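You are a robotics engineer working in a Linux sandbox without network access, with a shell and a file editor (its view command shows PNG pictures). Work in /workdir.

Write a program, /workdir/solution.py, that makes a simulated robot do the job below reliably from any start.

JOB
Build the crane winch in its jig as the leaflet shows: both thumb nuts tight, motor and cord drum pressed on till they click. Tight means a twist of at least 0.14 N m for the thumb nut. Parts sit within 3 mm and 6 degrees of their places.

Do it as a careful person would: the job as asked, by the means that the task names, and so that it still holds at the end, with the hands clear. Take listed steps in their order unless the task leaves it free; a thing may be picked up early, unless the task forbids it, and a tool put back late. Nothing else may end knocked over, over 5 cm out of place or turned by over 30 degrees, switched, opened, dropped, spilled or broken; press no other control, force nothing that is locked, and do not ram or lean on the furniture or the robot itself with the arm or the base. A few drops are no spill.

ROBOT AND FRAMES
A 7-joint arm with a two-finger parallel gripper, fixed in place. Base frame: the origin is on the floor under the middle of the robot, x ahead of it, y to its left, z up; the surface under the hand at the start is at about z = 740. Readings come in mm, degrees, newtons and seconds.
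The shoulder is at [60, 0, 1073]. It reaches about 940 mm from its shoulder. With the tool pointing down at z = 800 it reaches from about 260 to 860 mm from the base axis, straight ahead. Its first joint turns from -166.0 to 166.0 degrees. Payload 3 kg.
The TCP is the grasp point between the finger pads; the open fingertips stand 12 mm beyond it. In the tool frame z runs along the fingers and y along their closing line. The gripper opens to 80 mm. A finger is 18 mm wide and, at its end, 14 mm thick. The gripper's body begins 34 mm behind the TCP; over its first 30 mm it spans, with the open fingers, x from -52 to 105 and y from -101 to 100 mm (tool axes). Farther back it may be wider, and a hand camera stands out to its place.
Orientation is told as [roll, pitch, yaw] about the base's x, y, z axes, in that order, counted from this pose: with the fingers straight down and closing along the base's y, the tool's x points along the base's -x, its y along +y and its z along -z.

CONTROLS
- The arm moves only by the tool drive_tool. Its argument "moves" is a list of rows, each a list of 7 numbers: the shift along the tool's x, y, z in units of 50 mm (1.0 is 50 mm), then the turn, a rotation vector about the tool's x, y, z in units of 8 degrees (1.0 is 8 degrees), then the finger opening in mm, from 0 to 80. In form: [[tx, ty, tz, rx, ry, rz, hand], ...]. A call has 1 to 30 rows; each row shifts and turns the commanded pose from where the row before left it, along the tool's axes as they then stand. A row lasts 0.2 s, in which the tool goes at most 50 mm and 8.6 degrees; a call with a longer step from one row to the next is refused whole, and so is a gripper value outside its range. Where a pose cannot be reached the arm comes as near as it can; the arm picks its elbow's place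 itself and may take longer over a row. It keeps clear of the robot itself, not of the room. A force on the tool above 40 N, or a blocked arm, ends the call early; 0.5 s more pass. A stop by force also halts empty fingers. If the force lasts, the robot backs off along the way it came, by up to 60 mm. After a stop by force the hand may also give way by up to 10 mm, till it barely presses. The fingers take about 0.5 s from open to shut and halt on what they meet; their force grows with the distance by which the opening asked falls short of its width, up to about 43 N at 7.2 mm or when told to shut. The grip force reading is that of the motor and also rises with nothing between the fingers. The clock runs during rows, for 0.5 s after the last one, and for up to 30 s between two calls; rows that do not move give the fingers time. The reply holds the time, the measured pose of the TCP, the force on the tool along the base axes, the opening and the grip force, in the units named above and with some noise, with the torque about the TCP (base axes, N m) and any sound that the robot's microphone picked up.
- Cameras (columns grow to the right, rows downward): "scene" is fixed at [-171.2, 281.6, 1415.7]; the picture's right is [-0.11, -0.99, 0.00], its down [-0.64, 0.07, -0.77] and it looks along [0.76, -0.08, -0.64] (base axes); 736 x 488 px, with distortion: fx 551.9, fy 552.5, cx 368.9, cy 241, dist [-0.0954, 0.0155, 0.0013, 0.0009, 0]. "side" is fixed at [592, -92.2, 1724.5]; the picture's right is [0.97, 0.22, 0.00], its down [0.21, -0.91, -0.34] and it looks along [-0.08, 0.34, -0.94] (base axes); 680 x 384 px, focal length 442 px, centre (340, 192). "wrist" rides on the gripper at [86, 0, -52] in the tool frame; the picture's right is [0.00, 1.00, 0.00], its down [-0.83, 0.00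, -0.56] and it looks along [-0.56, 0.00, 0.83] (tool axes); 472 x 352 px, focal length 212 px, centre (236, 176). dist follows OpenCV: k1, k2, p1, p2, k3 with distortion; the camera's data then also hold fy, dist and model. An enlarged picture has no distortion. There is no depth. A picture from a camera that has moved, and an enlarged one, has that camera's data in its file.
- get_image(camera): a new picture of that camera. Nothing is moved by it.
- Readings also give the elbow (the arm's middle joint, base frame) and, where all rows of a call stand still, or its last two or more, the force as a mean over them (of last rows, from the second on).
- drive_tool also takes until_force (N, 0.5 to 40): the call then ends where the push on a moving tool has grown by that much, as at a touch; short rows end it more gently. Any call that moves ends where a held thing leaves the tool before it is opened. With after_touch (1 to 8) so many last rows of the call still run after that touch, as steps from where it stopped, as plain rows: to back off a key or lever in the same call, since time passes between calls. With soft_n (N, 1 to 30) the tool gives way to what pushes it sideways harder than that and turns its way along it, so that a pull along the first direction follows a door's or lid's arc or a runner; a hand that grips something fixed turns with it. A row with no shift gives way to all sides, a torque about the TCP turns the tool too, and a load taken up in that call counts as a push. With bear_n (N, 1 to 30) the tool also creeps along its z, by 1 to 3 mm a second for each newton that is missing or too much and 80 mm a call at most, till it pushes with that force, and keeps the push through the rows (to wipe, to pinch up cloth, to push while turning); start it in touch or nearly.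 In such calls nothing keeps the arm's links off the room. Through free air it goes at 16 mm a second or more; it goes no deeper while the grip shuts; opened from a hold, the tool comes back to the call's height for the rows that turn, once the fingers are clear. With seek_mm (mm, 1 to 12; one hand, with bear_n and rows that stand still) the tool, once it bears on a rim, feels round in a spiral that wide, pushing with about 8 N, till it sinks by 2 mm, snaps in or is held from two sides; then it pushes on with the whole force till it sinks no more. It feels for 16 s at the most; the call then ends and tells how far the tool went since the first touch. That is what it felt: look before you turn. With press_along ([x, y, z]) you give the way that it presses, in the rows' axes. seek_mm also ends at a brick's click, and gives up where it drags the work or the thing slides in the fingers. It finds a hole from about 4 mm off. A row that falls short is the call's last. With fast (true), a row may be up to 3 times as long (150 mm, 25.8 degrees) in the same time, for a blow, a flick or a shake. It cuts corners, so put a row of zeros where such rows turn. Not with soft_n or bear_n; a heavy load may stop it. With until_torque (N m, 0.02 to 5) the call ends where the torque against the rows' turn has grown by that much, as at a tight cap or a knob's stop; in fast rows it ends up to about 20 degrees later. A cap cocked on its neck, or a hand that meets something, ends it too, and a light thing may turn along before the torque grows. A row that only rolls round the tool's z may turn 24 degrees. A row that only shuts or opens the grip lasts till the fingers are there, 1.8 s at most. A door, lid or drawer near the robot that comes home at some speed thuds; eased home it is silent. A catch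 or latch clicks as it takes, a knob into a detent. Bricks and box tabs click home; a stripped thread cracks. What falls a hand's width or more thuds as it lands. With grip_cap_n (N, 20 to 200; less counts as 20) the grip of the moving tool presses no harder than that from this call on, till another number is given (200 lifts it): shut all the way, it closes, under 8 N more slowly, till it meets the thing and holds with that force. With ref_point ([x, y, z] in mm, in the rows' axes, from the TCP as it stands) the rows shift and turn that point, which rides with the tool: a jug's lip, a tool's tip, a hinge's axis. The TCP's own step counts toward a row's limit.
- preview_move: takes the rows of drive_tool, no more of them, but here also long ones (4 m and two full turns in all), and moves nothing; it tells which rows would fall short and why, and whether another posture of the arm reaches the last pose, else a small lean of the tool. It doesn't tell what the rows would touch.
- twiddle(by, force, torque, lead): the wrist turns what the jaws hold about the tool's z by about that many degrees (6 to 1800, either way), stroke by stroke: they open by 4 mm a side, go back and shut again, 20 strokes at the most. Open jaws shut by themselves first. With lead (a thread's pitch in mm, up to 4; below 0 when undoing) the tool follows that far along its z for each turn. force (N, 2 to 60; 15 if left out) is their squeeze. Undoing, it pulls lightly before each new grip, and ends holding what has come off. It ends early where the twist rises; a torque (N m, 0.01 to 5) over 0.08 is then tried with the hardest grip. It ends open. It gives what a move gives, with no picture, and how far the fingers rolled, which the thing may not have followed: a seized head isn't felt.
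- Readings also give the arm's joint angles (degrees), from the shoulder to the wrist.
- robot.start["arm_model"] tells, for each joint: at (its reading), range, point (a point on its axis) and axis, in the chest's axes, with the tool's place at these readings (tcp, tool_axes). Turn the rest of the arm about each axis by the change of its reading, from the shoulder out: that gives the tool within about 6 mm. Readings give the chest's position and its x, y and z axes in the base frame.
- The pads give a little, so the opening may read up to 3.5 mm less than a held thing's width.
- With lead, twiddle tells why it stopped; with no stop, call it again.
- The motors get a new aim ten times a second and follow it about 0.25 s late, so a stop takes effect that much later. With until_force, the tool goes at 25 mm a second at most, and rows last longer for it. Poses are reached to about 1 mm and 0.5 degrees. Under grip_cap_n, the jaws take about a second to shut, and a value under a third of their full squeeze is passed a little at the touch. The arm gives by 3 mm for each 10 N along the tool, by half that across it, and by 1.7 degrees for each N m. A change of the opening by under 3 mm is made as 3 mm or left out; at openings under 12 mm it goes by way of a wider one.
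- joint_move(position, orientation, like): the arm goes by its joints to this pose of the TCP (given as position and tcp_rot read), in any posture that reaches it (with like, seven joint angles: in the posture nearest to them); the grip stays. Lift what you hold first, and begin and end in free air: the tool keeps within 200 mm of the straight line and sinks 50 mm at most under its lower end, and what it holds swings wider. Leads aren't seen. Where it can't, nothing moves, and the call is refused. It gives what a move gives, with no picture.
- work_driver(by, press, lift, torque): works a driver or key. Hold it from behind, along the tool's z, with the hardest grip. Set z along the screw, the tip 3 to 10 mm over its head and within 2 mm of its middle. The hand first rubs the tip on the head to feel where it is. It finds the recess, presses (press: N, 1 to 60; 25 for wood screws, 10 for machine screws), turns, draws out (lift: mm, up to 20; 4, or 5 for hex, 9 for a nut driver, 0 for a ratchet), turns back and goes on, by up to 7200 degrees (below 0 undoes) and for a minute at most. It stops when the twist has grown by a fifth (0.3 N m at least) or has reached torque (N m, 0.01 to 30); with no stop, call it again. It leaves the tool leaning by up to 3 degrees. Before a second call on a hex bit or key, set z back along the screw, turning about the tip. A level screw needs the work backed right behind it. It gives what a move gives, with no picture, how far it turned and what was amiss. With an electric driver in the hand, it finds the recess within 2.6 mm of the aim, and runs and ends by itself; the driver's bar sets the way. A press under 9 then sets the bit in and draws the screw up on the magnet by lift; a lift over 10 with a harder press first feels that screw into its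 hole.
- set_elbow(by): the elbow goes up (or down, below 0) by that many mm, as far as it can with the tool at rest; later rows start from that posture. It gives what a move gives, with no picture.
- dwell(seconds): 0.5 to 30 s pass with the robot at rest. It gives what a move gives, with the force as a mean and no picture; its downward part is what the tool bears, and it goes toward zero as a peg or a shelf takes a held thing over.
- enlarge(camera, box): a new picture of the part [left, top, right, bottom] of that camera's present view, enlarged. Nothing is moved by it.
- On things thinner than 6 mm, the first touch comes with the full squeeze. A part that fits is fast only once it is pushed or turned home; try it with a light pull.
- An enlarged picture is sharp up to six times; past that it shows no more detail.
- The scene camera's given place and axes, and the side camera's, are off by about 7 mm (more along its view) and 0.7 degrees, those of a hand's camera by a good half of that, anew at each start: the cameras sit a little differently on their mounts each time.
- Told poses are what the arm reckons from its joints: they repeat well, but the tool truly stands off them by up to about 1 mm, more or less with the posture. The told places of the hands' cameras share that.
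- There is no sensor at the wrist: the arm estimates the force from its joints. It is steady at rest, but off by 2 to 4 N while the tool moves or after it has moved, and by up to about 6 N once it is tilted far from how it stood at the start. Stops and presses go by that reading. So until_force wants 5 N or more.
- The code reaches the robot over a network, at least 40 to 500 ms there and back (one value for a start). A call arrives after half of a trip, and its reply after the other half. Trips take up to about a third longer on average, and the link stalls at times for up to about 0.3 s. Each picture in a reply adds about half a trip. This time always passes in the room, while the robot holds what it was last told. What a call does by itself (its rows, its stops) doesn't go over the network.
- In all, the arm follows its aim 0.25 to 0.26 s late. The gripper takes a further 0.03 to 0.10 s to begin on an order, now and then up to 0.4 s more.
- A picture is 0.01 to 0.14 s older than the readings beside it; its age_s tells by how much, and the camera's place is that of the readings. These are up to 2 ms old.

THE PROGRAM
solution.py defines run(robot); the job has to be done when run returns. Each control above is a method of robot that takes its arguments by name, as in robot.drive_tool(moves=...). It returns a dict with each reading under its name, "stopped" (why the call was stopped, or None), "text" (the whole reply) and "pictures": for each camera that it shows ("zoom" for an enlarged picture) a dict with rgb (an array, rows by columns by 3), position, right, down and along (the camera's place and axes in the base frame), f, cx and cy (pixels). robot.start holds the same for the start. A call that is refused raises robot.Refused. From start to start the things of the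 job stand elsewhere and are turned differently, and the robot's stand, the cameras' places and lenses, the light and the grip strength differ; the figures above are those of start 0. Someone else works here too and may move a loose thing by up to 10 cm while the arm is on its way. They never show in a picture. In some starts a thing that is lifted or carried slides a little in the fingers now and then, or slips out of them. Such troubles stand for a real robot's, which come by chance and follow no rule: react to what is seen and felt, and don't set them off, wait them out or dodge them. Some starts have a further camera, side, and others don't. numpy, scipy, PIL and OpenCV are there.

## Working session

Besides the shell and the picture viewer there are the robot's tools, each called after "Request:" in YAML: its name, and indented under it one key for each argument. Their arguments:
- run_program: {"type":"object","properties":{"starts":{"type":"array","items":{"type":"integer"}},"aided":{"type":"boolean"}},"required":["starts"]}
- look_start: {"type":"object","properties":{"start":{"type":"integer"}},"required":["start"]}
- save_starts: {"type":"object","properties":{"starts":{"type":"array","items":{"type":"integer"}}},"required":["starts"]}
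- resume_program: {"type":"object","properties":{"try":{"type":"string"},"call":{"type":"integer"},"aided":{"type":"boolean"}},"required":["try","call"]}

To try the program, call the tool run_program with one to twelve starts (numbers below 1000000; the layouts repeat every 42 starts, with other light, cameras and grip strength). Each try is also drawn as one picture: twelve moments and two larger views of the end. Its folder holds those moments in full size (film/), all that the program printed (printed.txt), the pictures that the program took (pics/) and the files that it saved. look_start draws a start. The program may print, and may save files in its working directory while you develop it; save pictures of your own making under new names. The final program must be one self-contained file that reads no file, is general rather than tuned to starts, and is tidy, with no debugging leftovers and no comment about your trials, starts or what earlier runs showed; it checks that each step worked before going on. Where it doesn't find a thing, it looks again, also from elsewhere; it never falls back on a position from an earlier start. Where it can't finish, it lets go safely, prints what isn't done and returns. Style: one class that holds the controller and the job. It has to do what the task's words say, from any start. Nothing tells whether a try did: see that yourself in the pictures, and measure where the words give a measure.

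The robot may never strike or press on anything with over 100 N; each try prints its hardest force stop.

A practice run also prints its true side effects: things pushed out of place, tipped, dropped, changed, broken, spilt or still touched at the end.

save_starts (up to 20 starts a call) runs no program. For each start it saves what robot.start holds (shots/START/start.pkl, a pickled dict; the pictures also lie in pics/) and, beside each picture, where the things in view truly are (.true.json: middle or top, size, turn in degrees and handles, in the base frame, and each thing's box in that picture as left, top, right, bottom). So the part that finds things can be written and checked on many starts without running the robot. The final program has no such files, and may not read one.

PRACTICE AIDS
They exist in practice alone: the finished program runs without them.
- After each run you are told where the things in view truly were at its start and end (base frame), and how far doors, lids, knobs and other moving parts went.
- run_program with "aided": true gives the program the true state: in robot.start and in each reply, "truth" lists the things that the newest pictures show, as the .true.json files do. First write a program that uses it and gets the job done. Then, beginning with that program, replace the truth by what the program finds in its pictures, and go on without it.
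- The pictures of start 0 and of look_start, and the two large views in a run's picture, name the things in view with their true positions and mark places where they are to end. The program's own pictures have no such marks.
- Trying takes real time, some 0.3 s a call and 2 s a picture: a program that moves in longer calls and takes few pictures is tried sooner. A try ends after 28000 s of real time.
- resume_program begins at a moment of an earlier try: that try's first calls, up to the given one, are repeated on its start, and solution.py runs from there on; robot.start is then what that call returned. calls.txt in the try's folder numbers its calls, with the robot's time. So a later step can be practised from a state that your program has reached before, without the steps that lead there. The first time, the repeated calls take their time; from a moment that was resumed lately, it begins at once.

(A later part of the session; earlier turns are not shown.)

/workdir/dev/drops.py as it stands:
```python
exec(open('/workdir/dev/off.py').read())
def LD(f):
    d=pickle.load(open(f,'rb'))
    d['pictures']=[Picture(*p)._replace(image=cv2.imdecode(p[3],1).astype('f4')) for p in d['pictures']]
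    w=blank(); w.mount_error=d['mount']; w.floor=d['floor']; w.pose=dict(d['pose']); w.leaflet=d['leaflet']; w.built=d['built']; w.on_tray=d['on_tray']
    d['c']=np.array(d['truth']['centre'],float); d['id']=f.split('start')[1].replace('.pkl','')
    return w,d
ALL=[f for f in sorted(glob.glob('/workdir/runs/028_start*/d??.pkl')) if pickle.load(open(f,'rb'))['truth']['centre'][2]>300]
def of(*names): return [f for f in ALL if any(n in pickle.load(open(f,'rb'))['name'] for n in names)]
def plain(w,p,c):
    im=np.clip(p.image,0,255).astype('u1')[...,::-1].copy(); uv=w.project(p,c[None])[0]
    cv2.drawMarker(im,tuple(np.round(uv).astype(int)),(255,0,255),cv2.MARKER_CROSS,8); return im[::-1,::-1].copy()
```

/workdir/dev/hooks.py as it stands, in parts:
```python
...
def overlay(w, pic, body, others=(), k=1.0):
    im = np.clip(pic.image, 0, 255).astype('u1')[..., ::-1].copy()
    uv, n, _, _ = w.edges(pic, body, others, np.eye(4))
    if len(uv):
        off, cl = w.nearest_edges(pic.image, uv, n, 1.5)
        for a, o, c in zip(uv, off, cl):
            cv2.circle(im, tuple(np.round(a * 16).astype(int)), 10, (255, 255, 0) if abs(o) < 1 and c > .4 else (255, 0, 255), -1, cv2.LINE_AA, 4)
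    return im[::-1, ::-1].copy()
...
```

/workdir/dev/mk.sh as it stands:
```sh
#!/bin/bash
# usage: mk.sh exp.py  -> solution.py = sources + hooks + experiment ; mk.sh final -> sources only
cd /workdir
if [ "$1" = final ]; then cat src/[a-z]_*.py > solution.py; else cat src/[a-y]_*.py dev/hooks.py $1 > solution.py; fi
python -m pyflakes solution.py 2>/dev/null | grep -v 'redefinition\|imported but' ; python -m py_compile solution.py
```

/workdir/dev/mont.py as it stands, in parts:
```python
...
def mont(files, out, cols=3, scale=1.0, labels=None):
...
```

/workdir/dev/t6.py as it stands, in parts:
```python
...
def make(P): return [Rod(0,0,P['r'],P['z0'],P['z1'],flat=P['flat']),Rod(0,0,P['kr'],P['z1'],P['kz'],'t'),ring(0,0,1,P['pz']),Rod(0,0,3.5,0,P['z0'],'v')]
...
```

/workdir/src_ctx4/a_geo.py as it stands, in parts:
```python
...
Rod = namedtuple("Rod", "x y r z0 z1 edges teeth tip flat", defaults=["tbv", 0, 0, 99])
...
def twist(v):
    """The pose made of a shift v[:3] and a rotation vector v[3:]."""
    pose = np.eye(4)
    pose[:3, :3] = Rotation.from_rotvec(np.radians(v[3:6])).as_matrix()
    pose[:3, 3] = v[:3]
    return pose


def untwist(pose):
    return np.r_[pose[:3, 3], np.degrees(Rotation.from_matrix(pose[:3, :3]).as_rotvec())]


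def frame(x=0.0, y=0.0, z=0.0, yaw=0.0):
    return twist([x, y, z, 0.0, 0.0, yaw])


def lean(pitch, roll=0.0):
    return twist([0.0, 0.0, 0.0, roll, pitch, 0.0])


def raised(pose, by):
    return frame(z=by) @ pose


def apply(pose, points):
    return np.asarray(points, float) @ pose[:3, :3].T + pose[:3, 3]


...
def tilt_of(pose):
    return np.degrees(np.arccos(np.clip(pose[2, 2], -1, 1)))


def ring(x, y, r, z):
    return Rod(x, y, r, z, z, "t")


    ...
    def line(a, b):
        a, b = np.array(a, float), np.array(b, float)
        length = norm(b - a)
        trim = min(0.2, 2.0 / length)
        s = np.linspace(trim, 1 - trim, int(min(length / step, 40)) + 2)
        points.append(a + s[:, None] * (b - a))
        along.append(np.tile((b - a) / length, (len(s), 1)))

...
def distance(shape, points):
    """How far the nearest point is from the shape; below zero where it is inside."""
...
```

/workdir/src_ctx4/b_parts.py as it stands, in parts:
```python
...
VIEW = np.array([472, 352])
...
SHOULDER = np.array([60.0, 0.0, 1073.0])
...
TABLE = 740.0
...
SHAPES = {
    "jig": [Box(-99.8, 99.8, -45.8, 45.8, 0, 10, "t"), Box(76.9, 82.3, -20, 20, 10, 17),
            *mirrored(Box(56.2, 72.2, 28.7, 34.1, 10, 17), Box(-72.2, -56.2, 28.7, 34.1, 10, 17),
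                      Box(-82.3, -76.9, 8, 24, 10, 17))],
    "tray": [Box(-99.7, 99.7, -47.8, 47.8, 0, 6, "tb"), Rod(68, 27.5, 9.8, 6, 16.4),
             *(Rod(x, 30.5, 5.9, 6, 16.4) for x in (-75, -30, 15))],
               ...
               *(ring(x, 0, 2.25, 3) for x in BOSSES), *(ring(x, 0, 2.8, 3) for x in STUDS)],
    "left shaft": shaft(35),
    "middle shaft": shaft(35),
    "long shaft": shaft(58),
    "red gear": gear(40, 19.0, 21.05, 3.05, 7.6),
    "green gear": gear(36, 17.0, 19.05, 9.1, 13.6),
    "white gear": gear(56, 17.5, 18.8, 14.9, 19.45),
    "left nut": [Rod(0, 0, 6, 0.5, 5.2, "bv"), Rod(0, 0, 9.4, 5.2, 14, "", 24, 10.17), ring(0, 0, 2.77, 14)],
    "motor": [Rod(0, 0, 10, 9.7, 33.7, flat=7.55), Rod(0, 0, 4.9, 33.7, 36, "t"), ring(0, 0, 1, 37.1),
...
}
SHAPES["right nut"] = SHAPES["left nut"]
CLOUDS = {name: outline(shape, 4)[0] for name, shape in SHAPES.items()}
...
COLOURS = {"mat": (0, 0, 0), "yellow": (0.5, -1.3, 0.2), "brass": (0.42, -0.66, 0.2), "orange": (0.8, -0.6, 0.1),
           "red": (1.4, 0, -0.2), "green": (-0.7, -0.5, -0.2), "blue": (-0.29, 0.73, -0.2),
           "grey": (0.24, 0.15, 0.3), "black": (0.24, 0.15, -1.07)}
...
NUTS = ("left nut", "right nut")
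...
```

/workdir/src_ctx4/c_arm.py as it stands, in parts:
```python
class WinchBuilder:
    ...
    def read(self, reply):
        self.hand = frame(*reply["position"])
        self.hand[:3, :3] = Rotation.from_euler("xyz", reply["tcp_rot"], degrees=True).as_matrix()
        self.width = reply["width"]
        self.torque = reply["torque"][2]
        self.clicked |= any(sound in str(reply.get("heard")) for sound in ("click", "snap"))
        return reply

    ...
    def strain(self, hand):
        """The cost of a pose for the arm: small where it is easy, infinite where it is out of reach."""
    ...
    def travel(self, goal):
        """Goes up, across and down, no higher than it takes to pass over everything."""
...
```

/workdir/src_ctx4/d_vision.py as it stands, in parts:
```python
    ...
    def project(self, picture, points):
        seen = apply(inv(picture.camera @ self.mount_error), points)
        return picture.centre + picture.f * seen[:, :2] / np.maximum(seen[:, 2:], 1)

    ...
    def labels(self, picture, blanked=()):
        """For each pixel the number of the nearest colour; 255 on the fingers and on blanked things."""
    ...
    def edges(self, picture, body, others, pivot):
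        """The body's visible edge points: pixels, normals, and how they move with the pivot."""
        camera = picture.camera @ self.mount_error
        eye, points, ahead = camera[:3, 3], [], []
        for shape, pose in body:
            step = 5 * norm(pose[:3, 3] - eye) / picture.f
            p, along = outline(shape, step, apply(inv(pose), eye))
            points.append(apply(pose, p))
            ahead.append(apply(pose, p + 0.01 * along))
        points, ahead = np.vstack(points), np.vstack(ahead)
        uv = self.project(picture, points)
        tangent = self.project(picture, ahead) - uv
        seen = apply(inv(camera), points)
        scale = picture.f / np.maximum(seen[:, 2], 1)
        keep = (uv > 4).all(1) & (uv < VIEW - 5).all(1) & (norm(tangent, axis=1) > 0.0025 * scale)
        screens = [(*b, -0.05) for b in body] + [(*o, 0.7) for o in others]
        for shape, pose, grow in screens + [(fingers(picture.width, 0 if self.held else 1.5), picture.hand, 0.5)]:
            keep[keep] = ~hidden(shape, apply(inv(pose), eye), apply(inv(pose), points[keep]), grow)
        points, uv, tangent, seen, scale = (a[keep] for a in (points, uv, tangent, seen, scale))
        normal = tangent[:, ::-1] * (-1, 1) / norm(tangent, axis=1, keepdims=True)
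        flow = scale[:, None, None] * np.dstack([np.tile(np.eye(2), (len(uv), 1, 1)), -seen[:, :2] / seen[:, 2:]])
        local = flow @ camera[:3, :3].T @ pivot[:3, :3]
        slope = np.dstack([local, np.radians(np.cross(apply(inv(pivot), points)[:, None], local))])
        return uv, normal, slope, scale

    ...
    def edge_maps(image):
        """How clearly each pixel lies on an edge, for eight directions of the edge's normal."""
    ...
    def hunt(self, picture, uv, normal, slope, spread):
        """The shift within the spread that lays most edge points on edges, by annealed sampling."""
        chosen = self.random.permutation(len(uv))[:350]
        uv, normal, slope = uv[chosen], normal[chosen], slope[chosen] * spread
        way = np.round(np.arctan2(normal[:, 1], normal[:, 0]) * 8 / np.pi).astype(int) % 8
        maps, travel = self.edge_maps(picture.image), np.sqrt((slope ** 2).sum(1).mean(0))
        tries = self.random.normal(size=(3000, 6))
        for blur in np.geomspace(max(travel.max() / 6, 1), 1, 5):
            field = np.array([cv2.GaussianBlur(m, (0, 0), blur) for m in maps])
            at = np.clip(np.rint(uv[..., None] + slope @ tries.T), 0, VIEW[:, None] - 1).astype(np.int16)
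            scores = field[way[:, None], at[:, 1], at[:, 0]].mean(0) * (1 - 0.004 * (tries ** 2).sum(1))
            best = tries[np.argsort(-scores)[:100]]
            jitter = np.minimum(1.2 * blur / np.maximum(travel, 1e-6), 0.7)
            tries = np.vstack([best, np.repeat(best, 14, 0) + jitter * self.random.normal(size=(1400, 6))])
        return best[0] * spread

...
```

View /tmp/m.png

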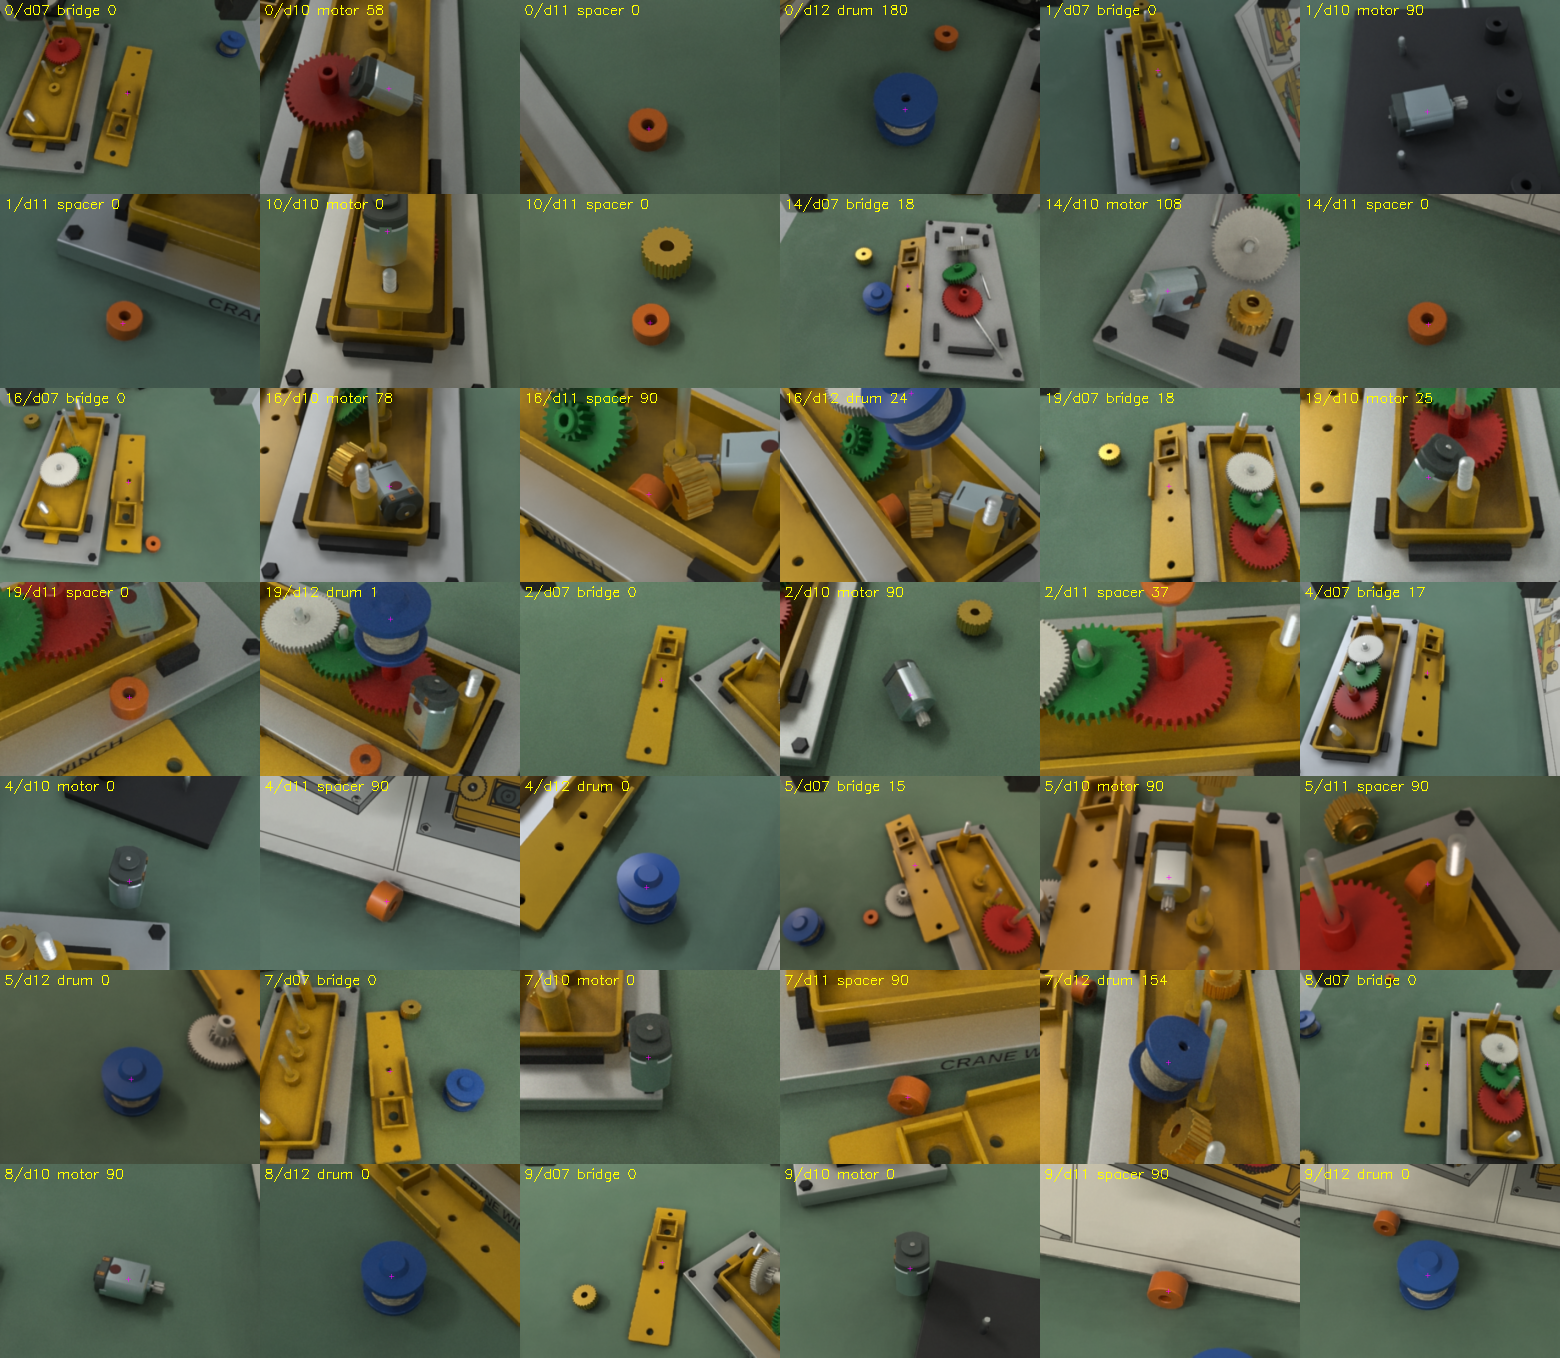

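```bash
cd /workdir && cat > /tmp/ed.py <<'E'
import re
def sub(f,a,b,n=1):
    s=open(f).read(); assert s.count(a)>=1,(f,a); 
    if n==1: assert s.count(a)==1,(f,a,s.count(a))
    open(f,'w').write(s.replace(a,b))
E
cp /tmp/ed.py dev/ed.py
python - <<'E'
exec(open('/workdir/dev/ed.py').read())
f='/workdir/src/d_vision.py'
sub(f,"keep = (uv > 4).all(1) & (uv < VIEW - 5).all(1) & (norm(tangent, axis=1) > 0.0025 * scale)",
      "size = np.array(picture.image.shape[1::-1])\n        keep = (uv > 4).all(1) & (uv < size - 5).all(1) & (norm(tangent, axis=1) > 0.0025 * scale)")
sub(f,"0, VIEW[:, None] - 1).astype(np.int16)","0, np.array(field.shape)[:0:-1, None] - 1).astype(np.int16)")
E
cat > dev/finder.py <<'E'
REVERSIBLE = ("left shaft", "middle shaft", "long shaft", "spacer")
TINTS = {"case": "yellow", "bridge": "yellow", "red gear": "red", "green gear": "green", "left nut": "brass", "right nut": "brass", "spacer": "orange", "drum": "blue"}
SHAPES['drum']=SHAPES['drum']+[ring(0,0,2.1,0)]
for n in ('spacer',): SHAPES[n]=SHAPES[n]+[ring(0,0,2.25,0.2)]
for n in ('red gear','green gear','white gear'): SHAPES[n]=SHAPES[n]+[ring(0,0,2.15,0)]
for n in NUTS: SHAPES[n]=SHAPES[n]+[ring(0,0,2.77,0.5)]
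SHAPES['motor']=[Rod(0, 0, 10, 9.7, 33.7, flat=7.55), Rod(0, 0, 4.9, 33.7, 36, "t"), ring(0, 0, 1, 37.1),Rod(0, 0, 3.5, 0, 5.5), Rod(0,0,3,8,9.7,'b'), Rod(0,0,10.01,28.7,28.7,'t',flat=7.56)]
PLAIN = {name: [s._replace(r=(s.r + s.tip) / 2, teeth=0, edges="tbv") if getattr(s, "teeth", 0) else s for s in shape] for name, shape in SHAPES.items()}
MIDDLE = {name: (cloud.min(0) + cloud.max(0)) / 2 for name, cloud in CLOUDS.items()}
def attitudes(name):
    if name in ("case", "bridge"):
        tilts = ((0, 0), (9, 0), (-9, 0), (0, 17), (0, -17))
        return [frame(yaw=yaw) @ lean(*tilt) for yaw in range(0, 360, 5) for tilt in tilts]
    step = 9 if "shaft" in name else 15
    return [frame(yaw=yaw) @ lean(tilt) @ frame(yaw=spin)
            for tilt in range(0, 91 if name in REVERSIBLE else 181, step)
            for yaw in np.linspace(0, 360, int(360 * np.sin(np.radians(tilt)) / step) + 1, endpoint=False)
            for spin in (range(0, 180, 45) if name == "motor" else (0,))]
GR=1.5; BASE=0.25; CW=0.3; BL=1.2
def shrunk(self, picture, point, grain):
    k = min(grain * norm(picture.camera[:3, 3] - point) / picture.f, 1)
    image = cv2.resize(cv2.GaussianBlur(picture.image, (0, 0), 0.7 / k), None, fx=k, fy=k)
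    return picture._replace(f=picture.f * k, centre=(picture.centre + 0.5) * k - 0.5, image=image)
def way_of(normal): return np.round(np.arctan2(normal[:, 1], normal[:, 0]) * 8 / np.pi).astype(int) % 8
def clues(self, name, picture):
    maps = np.array(self.edge_maps(picture.image))
    known = [(PLAIN[n], p) for n, p in self.pose.items() if n != name]
    uv, normal, _, _ = self.edges(picture, known, [], np.eye(4))
    for at, n, way in zip(uv, normal, way_of(normal)):
        ends = [np.int32(np.rint(at + k * n[::-1] * (3, -3))) for k in (1, -1)]
        for w in (way - 1, way, way + 1):
            cv2.line(maps[w % 8], *ends, BASE, 2)
    colour = np.float32(self.labels(picture) == list(COLOURS).index(TINTS.get(name, "grey")))
    return np.array([cv2.GaussianBlur(m, (0, 0), BL) - BASE for m in maps] + [CW * (colour - 0.5)])
def match(self, name, pictures, places):
    middle, views = places.mean(0), []
    for picture in pictures:
        maps = np.pad(clues(self, name, picture), ((0, 0), (200, 200), (200, 200)))
        at = np.clip(np.rint(self.project(picture, places)), 0, picture.image.shape[1::-1]).astype(int) + 200
        views.append((picture, maps, *np.unique(at[:, 1] * maps.shape[2] + at[:, 0], return_inverse=True)))
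    found = []
    for attitude in attitudes(name):
        pose = frame(*middle) @ attitude @ frame(*-MIDDLE[name])
        scores = -1.0 * (places[:, 2] - middle[2] + apply(pose, CLOUDS[name])[:, 2].min() < self.floor[2, 3] - 3)
        for picture, maps, pixels, back in views:
            uv, normal, _, _ = self.edges(picture._replace(width=200), [(PLAIN[name], pose)], [], pose)
            uv -= self.project(picture, middle[None])
            offsets = np.c_[np.r_[way_of(normal), np.full(len(uv), 8)], np.rint(np.r_[uv, 0.7 * uv][:, ::-1])]
            offsets = (offsets @ maps.strides // maps.itemsize).astype(int)
            scores += maps.take(pixels[:, None] + offsets).sum(1)[back] / (len(uv) + 15) / len(views)
        found.append((scores.max(), frame(*(places[scores.argmax()] - middle)) @ pose))
    return sorted(found, key=lambda f: -f[0])
def block(c, s, z, step):
    t = np.arange(-s, s + 0.1, step)
    return np.array(list(product(c[0] + t, c[1] + t, z)))
E
cat > /tmp/t1.py <<'E'
exec(open('/workdir/dev/drops.py').read()); exec(open('/workdir/dev/finder.py').read())
np.set_printoptions(suppress=True,precision=1)
from multiprocessing import Pool
cv2.setNumThreads(1)
def one(f):
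    w,d=LD(f); n=d['name']; t0=time.time(); big=n in('case','bridge'); g=GR*(.5 if big else 1)
    z=w.floor[2,3]; c=d['c']
    pl=block(d['off'],65,[z+20],1/g); p=shrunk(w,d['pictures'][0],pl.mean(0),g)
    F=match(w,n,[p],pl); at=lambda P:apply(P,MIDDLE[n])
    err=lambda P:norm(w.project(p,at(P)[None])-w.project(p,c[None]))/g
    good=next((s for s,P in F if err(P)<8),0); bad=next((s for s,P in F if err(P)>14),0); t1=time.time()
    pl=block(c+(5,-4,0),16,z+np.arange(2,max(45,c[2]-z+10),1.5),1.2); ps=[shrunk(w,q,pl.mean(0),g) for q in d['pictures'][1:]]
    G=match(w,n,ps,pl); s,P=G[0]
    return f"{d['id']:7} {n:12} tilt {d['truth']['tilt']:3} | scan {good:.2f} vs {bad:.2f} {'  ' if good>bad else 'XX'} | {s:.2f} err {norm(at(P)-c):.1f} tilt {tilt_of(P):.0f} | {t1-t0:.1f}s {time.time()-t1:.1f}s"
for l in Pool(2).imap(one,[f for n in sys.argv[1:] for f in of(n)]): print(l,flush=True)
E
OMP_NUM_THREADS=1 python /tmp/t1.py shaft nut gear spacer drum motor bridge
```

```text
0/d01   left shaft   tilt   0 | scan 0.22 vs 0.23 XX | 0.08 err 2.5 tilt 0 | 4.0s 1.0s
0/d02   middle shaft tilt  90 | scan 0.32 vs 0.26    | 0.17 err 1.1 tilt 81 | 4.7s 1.2s
0/d03   long shaft   tilt   0 | scan 0.00 vs 0.29 XX | 0.17 err 5.2 tilt 0 | 5.2s 1.3s
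9/d01   left shaft   tilt  90 | scan 0.29 vs 0.24    | 0.21 err 1.3 tilt 90 | 3.6s 1.1s
9/d02   middle shaft tilt  90 | scan 0.35 vs 0.26    | 0.29 err 3.0 tilt 90 | 4.5s 1.1s
9/d03   long shaft   tilt  90 | scan 0.46 vs 0.33    | 0.22 err 5.3 tilt 72 | 5.8s 1.6s
0/d08   left nut     tilt   0 | scan 0.36 vs 0.30    | 0.23 err 1.8 tilt 0 | 3.1s 1.0s
0/d09   right nut    tilt 157 | scan 0.37 vs 0.00    | 0.24 err 1.1 tilt 150 | 3.1s 1.4s
1/d09   right nut    tilt  90 | scan 0.11 vs 0.32 XX | 0.12 err 6.2 tilt 135 | 2.7s 1.0s
10/d08  left nut     tilt   0 | scan 0.27 vs 0.19    | 0.19 err 3.5 tilt 15 | 3.1s 1.1s
10/d09  right nut    tilt   0 | scan 0.48 vs 0.00    | 0.34 err 0.8 tilt 0 | 3.8s 1.3s
14/d08  left nut     tilt 180 | scan 0.43 vs 0.33    | 0.32 err 0.5 tilt 180 | 3.4s 0.9s
14/d09  right nut    tilt   0 | scan 0.44 vs 0.00    | 0.33 err 1.8 tilt 0 | 4.5s 1.3s
16/d08  left nut     tilt   0 | scan 0.22 vs 0.28 XX | 0.16 err 3.3 tilt 15 | 3.5s 1.1s
16/d09  right nut    tilt  90 | scan 0.23 vs 0.26 XX | 0.13 err 7.6 tilt 105 | 3.8s 1.1s
19/d08  left nut     tilt   0 | scan 0.42 vs 0.34    | 0.32 err 1.0 tilt 0 | 3.3s 0.9s
19/d09  right nut    tilt  90 | scan 0.29 vs 0.32 XX | 0.28 err 0.5 tilt 90 | 3.3s 1.0s
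2/d08   left nut     tilt   0 | scan 0.41 vs 0.27    | 0.19 err 0.8 tilt 0 | 3.3s 0.9s
4/d08   left nut     tilt   0 | scan 0.47 vs 0.00    | 0.33 err 2.4 tilt 0 | 2.9s 0.8s
4/d09   right nut    tilt 180 | scan 0.35 vs 0.22    | 0.18 err 1.0 tilt 180 | 2.8s 0.9s
5/d08   left nut     tilt  31 | scan 0.21 vs 0.19    | 0.14 err 5.3 tilt 105 | 3.1s 0.9s
5/d09   right nut    tilt  90 | scan 0.32 vs 0.17    | 0.19 err 2.0 tilt 105 | 3.1s 0.9s
7/d08   left nut     tilt 180 | scan 0.46 vs 0.26    | 0.26 err 1.3 tilt 180 | 3.3s 1.1s
7/d09   right nut    tilt  51 | scan 0.13 vs 0.19 XX | 0.24 err 0.5 tilt 45 | 3.1s 1.0s
8/d08   left nut     tilt   0 | scan 0.23 vs 0.31 XX | 0.18 err 3.8 tilt 15 | 3.2s 1.2s
8/d09   right nut    tilt 180 | scan 0.48 vs 0.00    | 0.31 err 1.3 tilt 180 | 3.0s 0.9s
9/d08   left nut     tilt  92 | scan 0.37 vs 0.33    | 0.15 err 3.0 tilt 105 | 3.9s 1.0s
9/d09   right nut    tilt 114 | scan 0.26 vs 0.00    | 0.22 err 3.1 tilt 120 | 3.4s 1.0s
0/d04   red gear     tilt   0 | scan 0.29 vs 0.00    | 0.21 err 1.5 tilt 0 | 5.4s 1.1s
0/d05   green gear   tilt   0 | scan 0.25 vs 0.00    | 0.23 err 2.5 tilt 0 | 5.6s 1.0s
0/d06   white gear   tilt   0 | scan 0.50 vs 0.31    | 0.39 err 1.5 tilt 0 | 5.6s 1.4s
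16/d04  red gear     tilt  14 | scan 0.43 vs 0.00    | 0.30 err 0.8 tilt 15 | 4.6s 1.2s
16/d05  green gear   tilt 130 | scan 0.21 vs 0.00    | 0.21 err 0.4 tilt 135 | 5.0s 1.0s
16/d06  white gear   tilt   7 | scan 0.47 vs 0.23    | 0.34 err 1.1 tilt 0 | 6.5s 1.1s
5/d04   red gear     tilt   0 | scan 0.30 vs 0.08    | 0.15 err 10.1 tilt 180 | 6.3s 1.2s
5/d05   green gear   tilt  35 | scan 0.24 vs 0.00    | 0.16 err 3.2 tilt 30 | 5.5s 1.5s
5/d06   white gear   tilt 162 | scan 0.45 vs 0.24    | 0.38 err 1.4 tilt 165 | 5.4s 1.0s
7/d04   red gear     tilt  46 | scan 0.31 vs 0.00    | 0.28 err 0.5 tilt 45 | 4.4s 1.1s
7/d05   green gear   tilt  15 | scan 0.34 vs 0.00    | 0.28 err 1.3 tilt 15 | 5.6s 1.4s
9/d04   red gear     tilt  16 | scan 0.29 vs 0.00    | 0.21 err 1.7 tilt 15 | 4.7s 1.2s
9/d05   green gear   tilt   0 | scan 0.31 vs 0.00    | 0.20 err 0.7 tilt 0 | 5.5s 1.4s
9/d06   white gear   tilt 117 | scan 0.28 vs 0.31 XX | 0.24 err 1.1 tilt 120 | 4.2s 1.1s
0/d11   spacer       tilt   0 | scan 0.43 vs 0.00    | 0.35 err 2.0 tilt 0 | 1.1s 0.3s
1/d11   spacer       tilt   0 | scan 0.38 vs 0.00    | 0.38 err 1.1 tilt 0 | 0.9s 0.4s
10/d11  spacer       tilt   0 | scan 0.43 vs 0.00    | 0.37 err 1.3 tilt 15 | 1.0s 0.4s
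14/d11  spacer       tilt   0 | scan 0.43 vs 0.00    | 0.36 err 0.5 tilt 0 | 1.3s 0.4s
16/d11  spacer       tilt  90 | scan 0.24 vs 0.13    | 0.14 err 3.2 tilt 60 | 1.1s 0.4s
19/d11  spacer       tilt   0 | scan 0.34 vs 0.00    | 0.35 err 1.2 tilt 0 | 1.1s 0.4s
2/d11   spacer       tilt  37 | scan 0.32 vs 0.00    | 0.21 err 3.1 tilt 75 | 1.2s 0.5s
4/d11   spacer       tilt  90 | scan 0.28 vs 0.24    | 0.31 err 1.7 tilt 90 | 1.2s 0.4s
5/d11   spacer       tilt  90 | scan 0.35 vs 0.16    | 0.15 err 3.6 tilt 75 | 1.2s 0.5s
7/d11   spacer       tilt  90 | scan 0.40 vs 0.16    | 0.20 err 3.0 tilt 75 | 1.2s 0.4s
9/d11   spacer       tilt  90 | scan 0.34 vs 0.00    | 0.31 err 1.6 tilt 90 | 1.3s 0.4s
0/d12   drum         tilt 180 | scan 0.46 vs 0.06    | 0.34 err 2.5 tilt 180 | 7.0s 1.7s
16/d12  drum         tilt  24 | scan 0.34 vs 0.14    | 0.20 err 7.2 tilt 150 | 7.1s 1.6s
19/d12  drum         tilt   1 | scan 0.28 vs 0.00    | 0.19 err 4.8 tilt 150 | 6.8s 1.5s
4/d12   drum         tilt   0 | scan 0.48 vs 0.13    | 0.30 err 1.8 tilt 0 | 6.5s 1.4s
5/d12   drum         tilt   0 | scan 0.43 vs 0.00    | 0.28 err 1.2 tilt 0 | 6.6s 1.7s
7/d12   drum         tilt 154 | scan 0.40 vs 0.00    | 0.23 err 1.8 tilt 150 | 7.3s 1.1s
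8/d12   drum         tilt   0 | scan 0.49 vs 0.00    | 0.28 err 1.8 tilt 0 | 7.3s 1.6s
9/d12   drum         tilt   0 | scan 0.44 vs 0.09    | 0.27 err 2.0 tilt 0 | 6.1s 1.8s
0/d10   motor        tilt  58 | scan 0.21 vs 0.13    | 0.16 err 0.7 tilt 60 | 21.8s 5.1s
1/d10   motor        tilt  90 | scan 0.30 vs 0.00    | 0.17 err 3.5 tilt 105 | 20.3s 4.4s
10/d10  motor        tilt   0 | scan 0.21 vs 0.18    | 0.09 err 9.4 tilt 15 | 19.4s 6.4s
14/d10  motor        tilt 108 | scan 0.24 vs 0.19    | 0.22 err 0.9 tilt 105 | 22.4s 5.3s
16/d10  motor        tilt  78 | scan 0.33 vs 0.23    | 0.17 err 5.5 tilt 150 | 17.8s 4.5s
19/d10  motor        tilt  25 | scan 0.00 vs 0.20 XX | 0.02 err 28.6 tilt 60 | 21.1s 5.4s
2/d10   motor        tilt  90 | scan 0.21 vs 0.22 XX | 0.12 err 6.2 tilt 150 | 19.1s 6.0s
4/d10   motor        tilt   0 | scan 0.10 vs 0.17 XX | 0.14 err 1.8 tilt 0 | 17.0s 4.8s
5/d10   motor        tilt  90 | scan 0.37 vs 0.28    | 0.21 err 1.2 tilt 90 | 16.0s 4.7s
7/d10   motor        tilt   0 | scan 0.19 vs 0.22 XX | 0.13 err 1.4 tilt 0 | 20.5s 3.9s
8/d10   motor        tilt  90 | scan 0.36 vs 0.19    | 0.12 err 10.9 tilt 150 | 17.7s 4.4s
9/d10   motor        tilt   0 | scan 0.18 vs 0.20 XX | 0.10 err 1.2 tilt 0 | 17.1s 4.1s
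0/d07   bridge       tilt   0 | scan 0.11 vs 0.10    | 0.33 err 2.2 tilt 0 | 5.5s 2.8s
1/d07   bridge       tilt   0 | scan 0.03 vs 0.02    | 0.23 err 5.8 tilt 0 | 6.5s 2.9s
14/d07  bridge       tilt  18 | scan 0.09 vs 0.03    | 0.07 err 1.6 tilt 17 | 5.7s 2.6s
16/d07  bridge       tilt   0 | scan 0.13 vs 0.12    | 0.32 err 2.4 tilt 0 | 6.4s 2.6s
19/d07  bridge       tilt  18 | scan 0.15 vs 0.15 XX | 0.14 err 0.7 tilt 17 | 6.9s 2.3s
2/d07   bridge       tilt   0 | scan 0.25 vs 0.15    | 0.35 err 2.3 tilt 0 | 6.1s 2.4s
4/d07   bridge       tilt  17 | scan 0.23 vs 0.12    | 0.28 err 0.5 tilt 17 | 5.4s 3.1s
5/d07   bridge       tilt  15 | scan 0.09 vs 0.08    | 0.12 err 6.5 tilt 17 | 6.1s 3.1s
7/d07   bridge       tilt   0 | scan 0.35 vs 0.18    | 0.38 err 1.3 tilt 0 | 7.6s 2.6s
8/d07   bridge       tilt   0 | scan 0.16 vs 0.12    | 0.23 err 4.9 tilt 17 | 5.5s 2.6s
9/d07   bridge       tilt   0 | scan 0.31 vs 0.17    | 0.34 err 2.9 tilt 0 | 6.9s 2.8s
```

```bash
cd /workdir && python - <<'E'
s=open('dev/finder.py').read()
s=s[:s.index('def clues')]+'''def clues(self, name, picture, known):
    maps = np.array(self.edge_maps(picture.image))
    uv, normal, _, _ = self.edges(picture, known, [], np.eye(4))
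    for at, n, way in zip(uv, normal, way_of(normal)):
        ends = [np.int32(np.rint(at + k * n[::-1] * (3, -3))) for k in (1, -1)]
        for w in (way - 1, way, way + 1):
            cv2.line(maps[w % 8], *ends, SUP, 2)
    colour = np.float32(self.labels(picture) == list(COLOURS).index(TINTS.get(name, "grey")))
    maps = [cv2.GaussianBlur(m, (0, 0), BL) - BASE for m in maps] + [CW * (colour - cv2.blur(colour, (70, 70)))]
    return picture, np.pad(maps, ((0, 0), (200, 200), (200, 200)))
SUP=0.15
def match(self, name, views, poses, shifts, others=()):
    found = []
    for pose in poses:
        places = apply(pose, MIDDLE[name]) + np.r_[[np.zeros(3)], shifts]
        scores = -1.0 * (shifts[:, 2] + apply(pose, CLOUDS[name])[:, 2].min() < self.floor[2, 3] - 3)
        for picture, maps in views:
            uv, normal, _, _ = self.edges(picture._replace(width=200), [(PLAIN[name], pose)], others, pose)
            at = self.project(picture, places)
            uv, at = uv - at[0], np.rint(np.clip(at[1:], 0, picture.image.shape[1::-1]) + 200).astype(int)
            pixels, back = np.unique(at @ (1, maps.shape[2]), return_inverse=True)
            offsets = np.c_[np.r_[way_of(normal), np.full(len(uv), 8)], np.rint(np.r_[uv, 0.7 * uv][:, ::-1])]
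            offsets = (offsets @ maps.strides // maps.itemsize).astype(int)
            scores += maps.take(pixels[:, None] + offsets, mode='clip').sum(1)[back] / (len(uv) + 15) / len(views)
        found.append((scores.max(), frame(*shifts[scores.argmax()]) @ pose))
    return sorted(found, key=lambda f: -f[0])
def grid(reach, height, step):
    return np.array(list(product(*(np.arange(-(r // step), r // step + 1) * step for r in (reach, reach, height)))))
def recognise(self, name, pictures, point, reach, height):
    grain = GR * (.5 if name in ('case', 'bridge') else 1)
    known = [(PLAIN[n], p) for n, p in self.pose.items() if n != name]
    near = [k for k in known if distance(k[0], apply(inv(k[1]), [point])) < 70]
    views = [clues(self, name, shrunk(self, p, point, grain), known) for p in pictures]
    centred = frame(*-MIDDLE[name])
    found = match(self, name, views, [frame(*point) @ a @ centred for a in attitudes(name)], grid(reach, height, 2 / grain))
    if not height: return found
    for count, angle in ((20, 0), (8, 6), (4, 3)):
        turns = [np.eye(4)] + [twist([0, 0, 0, *self.random.normal(0, angle, 3) * (.5 if grain < GR else 1)]) for _ in range(12 if angle else 0)]
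        poses = [pose @ inv(centred) @ turn @ centred for _, pose in found[:count] for turn in turns]
        found = match(self, name, views, poses, grid(4 - angle / 3, 6 - angle / 2, 1 / grain), near)
    return found
'''
open('dev/finder.py','w').write(s)
E
cat > /tmp/t1.py <<'E'
exec(open('/workdir/dev/drops.py').read()); exec(open('/workdir/dev/finder.py').read())
np.set_printoptions(suppress=True,precision=1)
from multiprocessing import Pool
cv2.setNumThreads(1)
exec(os.environ.get('SET',''))
def one(f):
    w,d=LD(f); n=d['name']; t0=time.time()
    z=w.floor[2,3]; c=d['c']; at=lambda P:apply(P,MIDDLE[n])
    F=recognise(w,n,d['pictures'][:1],np.r_[d['off'][:2],z+20],65,0); p=d['pictures'][0]
    err=lambda P:norm(w.project(p,at(P)[None])-w.project(p,c[None]))/p.f*250
    good=next((s for s,P in F if err(P)<8),0); bad=next((s for s,P in F if err(P)>14),0); t1=time.time()
    G=recognise(w,n,d['pictures'][1:],np.r_[c[:2]+(5,-4),max(z+25,c[2]-15)],16,24); s,P=G[0]
    t=d['truth']['tilt']; e=abs(tilt_of(P)-t); e=min(e,abs(180-tilt_of(P)-t)) if n in REVERSIBLE else e
    ok=norm(at(P)-c)<3.5 and e<13
    ims=[overlay(w,q,[(PLAIN[n],P)],[],1) for q in d['pictures'][1:]]
    return ok,good>bad,ims,f"{d['id']:7} {n:12} tilt {t:3} | scan {good:.2f} vs {bad:.2f} {'  ' if good>bad else 'XX'} | {s:.2f} err {norm(at(P)-c):.1f} tilt {tilt_of(P):.0f} {'  ' if ok else 'XX'}| {t1-t0:.1f}s {time.time()-t1:.1f}s"
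out=list(Pool(2).imap(one,[f for n in sys.argv[1:] for f in of(n)]))
for o in out:
    if not(o[0] and o[1]) or 'ALL' in os.environ: print(o[-1])
print(len(out),'scan ok',sum(o[1] for o in out),'pose ok',sum(o[0] for o in out))
B=[(i,o[-1][:20]) for o in out if not o[0] for i in o[2]]
if B: mont([b[0] for b in B],'/tmp/m.png',6,0.55,[b[1] for b in B])
E
time OMP_NUM_THREADS=1 python /tmp/t1.py shaft nut gear spacer drum motor bridge
```

```text
0/d03   long shaft   tilt   0 | scan 0.00 vs 0.30 XX | 0.29 err 0.8 tilt 0   | 1.1s 2.6s
0/d08   left nut     tilt   0 | scan 0.35 vs 0.38 XX | 0.31 err 1.1 tilt 6   | 1.1s 2.4s
1/d09   right nut    tilt  90 | scan 0.13 vs 0.30 XX | 0.18 err 5.1 tilt 128 XX| 0.9s 2.1s
16/d08  left nut     tilt   0 | scan 0.17 vs 0.28 XX | 0.30 err 0.5 tilt 1   | 0.9s 2.1s
16/d09  right nut    tilt  90 | scan 0.20 vs 0.26 XX | 0.20 err 5.5 tilt 111 XX| 0.9s 2.1s
19/d09  right nut    tilt  90 | scan 0.36 vs 0.37 XX | 0.40 err 1.3 tilt 90   | 0.9s 2.0s
5/d08   left nut     tilt  31 | scan 0.24 vs 0.29 XX | 0.26 err 0.8 tilt 30   | 1.0s 2.3s
7/d09   right nut    tilt  51 | scan 0.11 vs 0.20 XX | 0.31 err 0.7 tilt 49   | 0.9s 2.2s
8/d08   left nut     tilt   0 | scan 0.22 vs 0.29 XX | 0.27 err 1.8 tilt 1   | 0.9s 2.1s
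9/d08   left nut     tilt  92 | scan 0.41 vs 0.34    | 0.24 err 4.3 tilt 107 XX| 0.9s 2.2s
9/d05   green gear   tilt   0 | scan 0.30 vs 0.15    | 0.23 err 1.4 tilt 171 XX| 1.0s 2.3s
9/d06   white gear   tilt 117 | scan 0.29 vs 0.34 XX | 0.31 err 0.9 tilt 116   | 1.0s 2.4s
2/d11   spacer       tilt  37 | scan 0.36 vs 0.18    | 0.30 err 3.6 tilt 68 XX| 0.4s 1.2s
5/d11   spacer       tilt  90 | scan 0.43 vs 0.24    | 0.31 err 4.4 tilt 68 XX| 0.5s 1.4s
16/d12  drum         tilt  24 | scan 0.33 vs 0.16    | 0.36 err 4.1 tilt 156 XX| 1.3s 2.7s
19/d12  drum         tilt   1 | scan 0.27 vs 0.10    | 0.25 err 5.0 tilt 175 XX| 1.7s 3.2s
10/d10  motor        tilt   0 | scan 0.23 vs 0.19    | 0.21 err 21.7 tilt 9 XX| 5.9s 7.3s
14/d10  motor        tilt 108 | scan 0.14 vs 0.17 XX | 0.18 err 0.7 tilt 110   | 4.5s 7.2s
16/d10  motor        tilt  78 | scan 0.34 vs 0.21    | 0.25 err 10.0 tilt 151 XX| 4.1s 7.0s
19/d10  motor        tilt  25 | scan 0.14 vs 0.22 XX | 0.14 err 0.8 tilt 27   | 4.1s 6.9s
4/d10   motor        tilt   0 | scan 0.19 vs 0.20 XX | 0.21 err 1.4 tilt 2   | 4.0s 7.2s
7/d10   motor        tilt   0 | scan 0.20 vs 0.24 XX | 0.21 err 0.5 tilt 2   | 4.6s 8.5s
1/d07   bridge       tilt   0 | scan 0.07 vs 0.08 XX | 0.26 err 1.1 tilt 0   | 1.8s 3.7s
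84 scan ok 69 pose ok 74
real	3m19.797s
user	6m31.320s
sys	0m1.358s
```

View /tmp/m.png

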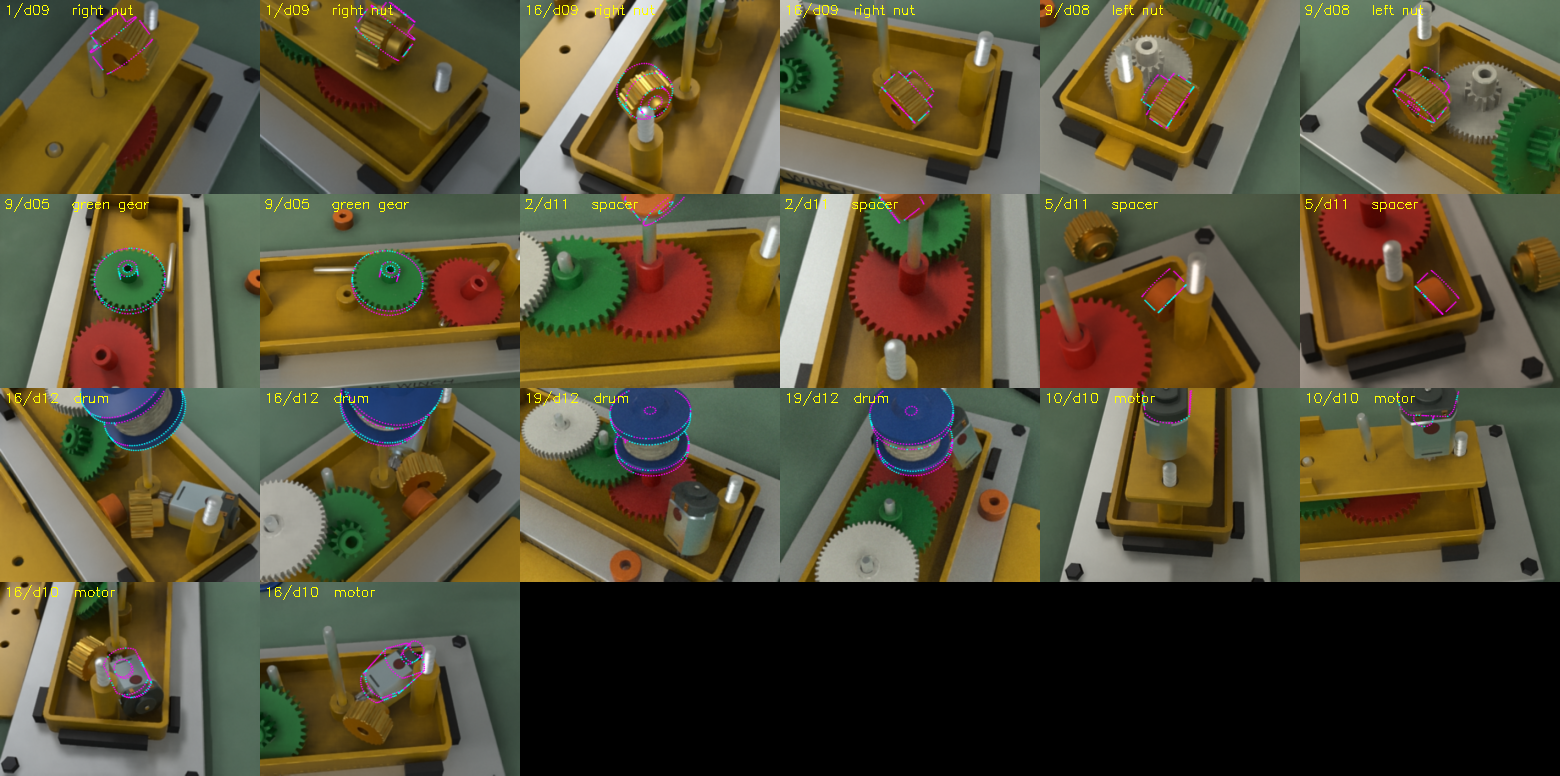

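```bash
cd /workdir && python - <<'E'
s=open('dev/finder.py').read()
s=s.replace("PLAIN = {","SHAPES['green gear']+=[Rod(0,0,6.2,2.6,9.1,'bv')]; SHAPES['white gear']+=[Rod(0,0,6.2,8.6,14.9,'bv')]\nGAIN=1; N0=15; UP=0.015\nPLAIN = {")
s=s.replace("self.edge_maps(picture.image))","self.edge_maps(GAIN*picture.image))").replace("(len(uv) + 15)","(len(uv) + N0)")
s=s.replace("found.append((scores.max(),","found.append((scores.max() + UP * (name not in REVERSIBLE) * pose[2, 2] / 2,")
open('dev/finder.py','w').write(s)
E
cat > /tmp/t2.py <<'E'
exec(open('/workdir/dev/drops.py').read()); exec(open('/workdir/dev/finder.py').read())
from multiprocessing import Pool
cv2.setNumThreads(1)
def one(a):
    f,k,SET=a; exec(SET,globals())
    w,d=LD(f); n=d['name']; z=w.floor[2,3]; c=d['c']; at=lambda P:apply(P,MIDDLE[n]); pt=np.r_[c[:2]+(5,-4),max(z+25,c[2]-15)]
    if c[2]-z>60: return None
    s,P=recognise(w,n,d['pictures'][1:],pt,16,24)[0]
    t=d['truth']['tilt']; e=abs(tilt_of(P)-t); e=min(e,abs(180-tilt_of(P)-t)) if n in REVERSIBLE else e
    m=None
    if k%2==0:
        m=[x for x in ('left shaft','left nut','long shaft','white gear','spacer','left nut','left shaft')[k//2%7:]+('drum','spacer') if x[-3:]!=n[-3:]][0]
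        P0=w.pose.pop(m,None)
        if P0 is not None: w.pose['_']=P0; PLAIN['_']=PLAIN[m]
        m=(m,recognise(w,m,d['pictures'][1:],pt,16,24)[0][0])
    return d['id'],n,norm(at(P)-c)<3.5 and e<13,s,m
F=of('shaft','nut','gear','drum')+of('spacer')[3::2]+of('motor')[::3]
for SET in sys.argv[1:]:
    out=[o for o in Pool(2).map(one,[(f,k,SET) for k,f in enumerate(F)],1) if o]
    print(SET,len(out),'ok',sum(o[2] for o in out),'bad',[(o[0],round(o[3],2)) for o in out if not o[2]])
    print('   low pos',[(o[1][-5:],round(o[3],2)) for o in sorted([o for o in out if o[2]],key=lambda o:o[3])[:8]])
    print('   high neg',[(o[0],o[4][0][-5:],round(o[4][1],2)) for o in sorted([o for o in out if o[4]],key=lambda o:-o[4][1])[:8]],flush=True)
E
time OMP_NUM_THREADS=1 python /tmp/t2.py 'GAIN=1' 'GAIN=2;BASE=.3' 'GAIN=2;BASE=.3;GR=2.2' | sed 's/np.float64//g'
```

```text
GAIN=1 56 ok 53 bad [('1/d09', (0.18)), ('16/d09', (0.2)), ('9/d08', (0.23))]
   low pos [('motor', (0.17)), (' gear', (0.2)), ('shaft', (0.21)), ('motor', (0.22)), (' gear', (0.22)), (' gear', (0.23)), (' gear', (0.24)), ('motor', (0.25))]
   high neg [('2/d10', 'shaft', (0.3)), ('9/d06', 'shaft', (0.23)), ('0/d10', 'shaft', (0.23)), ('4/d12', 'shaft', (0.23)), ('14/d08', 'shaft', (0.21)), ('9/d02', 't nut', (0.21)), ('8/d08', 'shaft', (0.19)), ('9/d09', ' gear', (0.18))]
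GAIN=2;BASE=.3 56 ok 51 bad [('1/d09', (0.18)), ('16/d09', (0.19)), ('5/d05', (0.26)), ('9/d08', (0.23)), ('9/d09', (0.28))]
   low pos [('motor', (0.17)), (' gear', (0.22)), (' gear', (0.23)), ('shaft', (0.23)), (' gear', (0.24)), ('motor', (0.24)), ('motor', (0.25)), ('shaft', (0.26))]
   high neg [('2/d10', 'shaft', (0.3)), ('0/d10', 'shaft', (0.25)), ('9/d06', 'shaft', (0.23)), ('4/d12', 'shaft', (0.21)), ('14/d08', 'shaft', (0.2)), ('0/d12', 'pacer', (0.19)), ('5/d12', 'shaft', (0.19)), ('9/d09', ' gear', (0.19))]
GAIN=2;BASE=.3;GR=2.2 56 ok 52 bad [('1/d09', (0.22)), ('16/d09', (0.18)), ('5/d04', (0.11)), ('5/d05', (0.17))]
   low pos [(' gear', (0.13)), (' gear', (0.14)), (' gear', (0.14)), ('motor', (0.17)), (' gear', (0.18)), (' gear', (0.18)), ('t nut', (0.24)), (' gear', (0.25))]
   high neg [('2/d10', 'shaft', (0.3)), ('0/d10', 'shaft', (0.28)), ('4/d12', 'shaft', (0.21)), ('9/d06', 'shaft', (0.2)), ('8/d12', 'shaft', (0.2)), ('9/d02', 't nut', (0.2)), ('8/d08', 'shaft', (0.19)), ('9/d04', 't nut', (0.18))]
real	6m59.977s
user	13m45.024s
sys	0m2.610s
```

```bash
cd /workdir && cat > dev/x.py <<'E'
def run(robot):
    w=make(robot); why={}
    for r in (380,570,740):
        base=frame(*SHOULDER[:2],TABLE,10)@frame(r)
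        w.travel(raised(base,150))
        for pitch in (-45,-25,25,45,65):
            row=''
            for yaw in range(-180,180,15):
                goal=base@frame(0,0,45 if pitch in(-45,65) else 15,yaw)@lean(pitch)
                poses=[w.aim]+w.line(w.aim,raised(goal,100),60)+[goal]
                t=robot.preview_move(moves=[w.row(untwist(inv(a)@b)) for a,b in zip(poses,poses[1:])])['text']
                ok='every row is in reach' in t
                if not ok: why[(r,pitch,yaw)]=t
                row+=('o' if ok else '.')+('' if w.strain(goal)<np.inf else "'")+' '*(1+(w.strain(goal)<np.inf))
            print(r,f'{pitch:4}',row)
    for k in list(why)[::9]: print(k,why[k][:230].replace('\n',' | '))
E
dev/mk.sh dev/x.py
```

```text
(no output)
```

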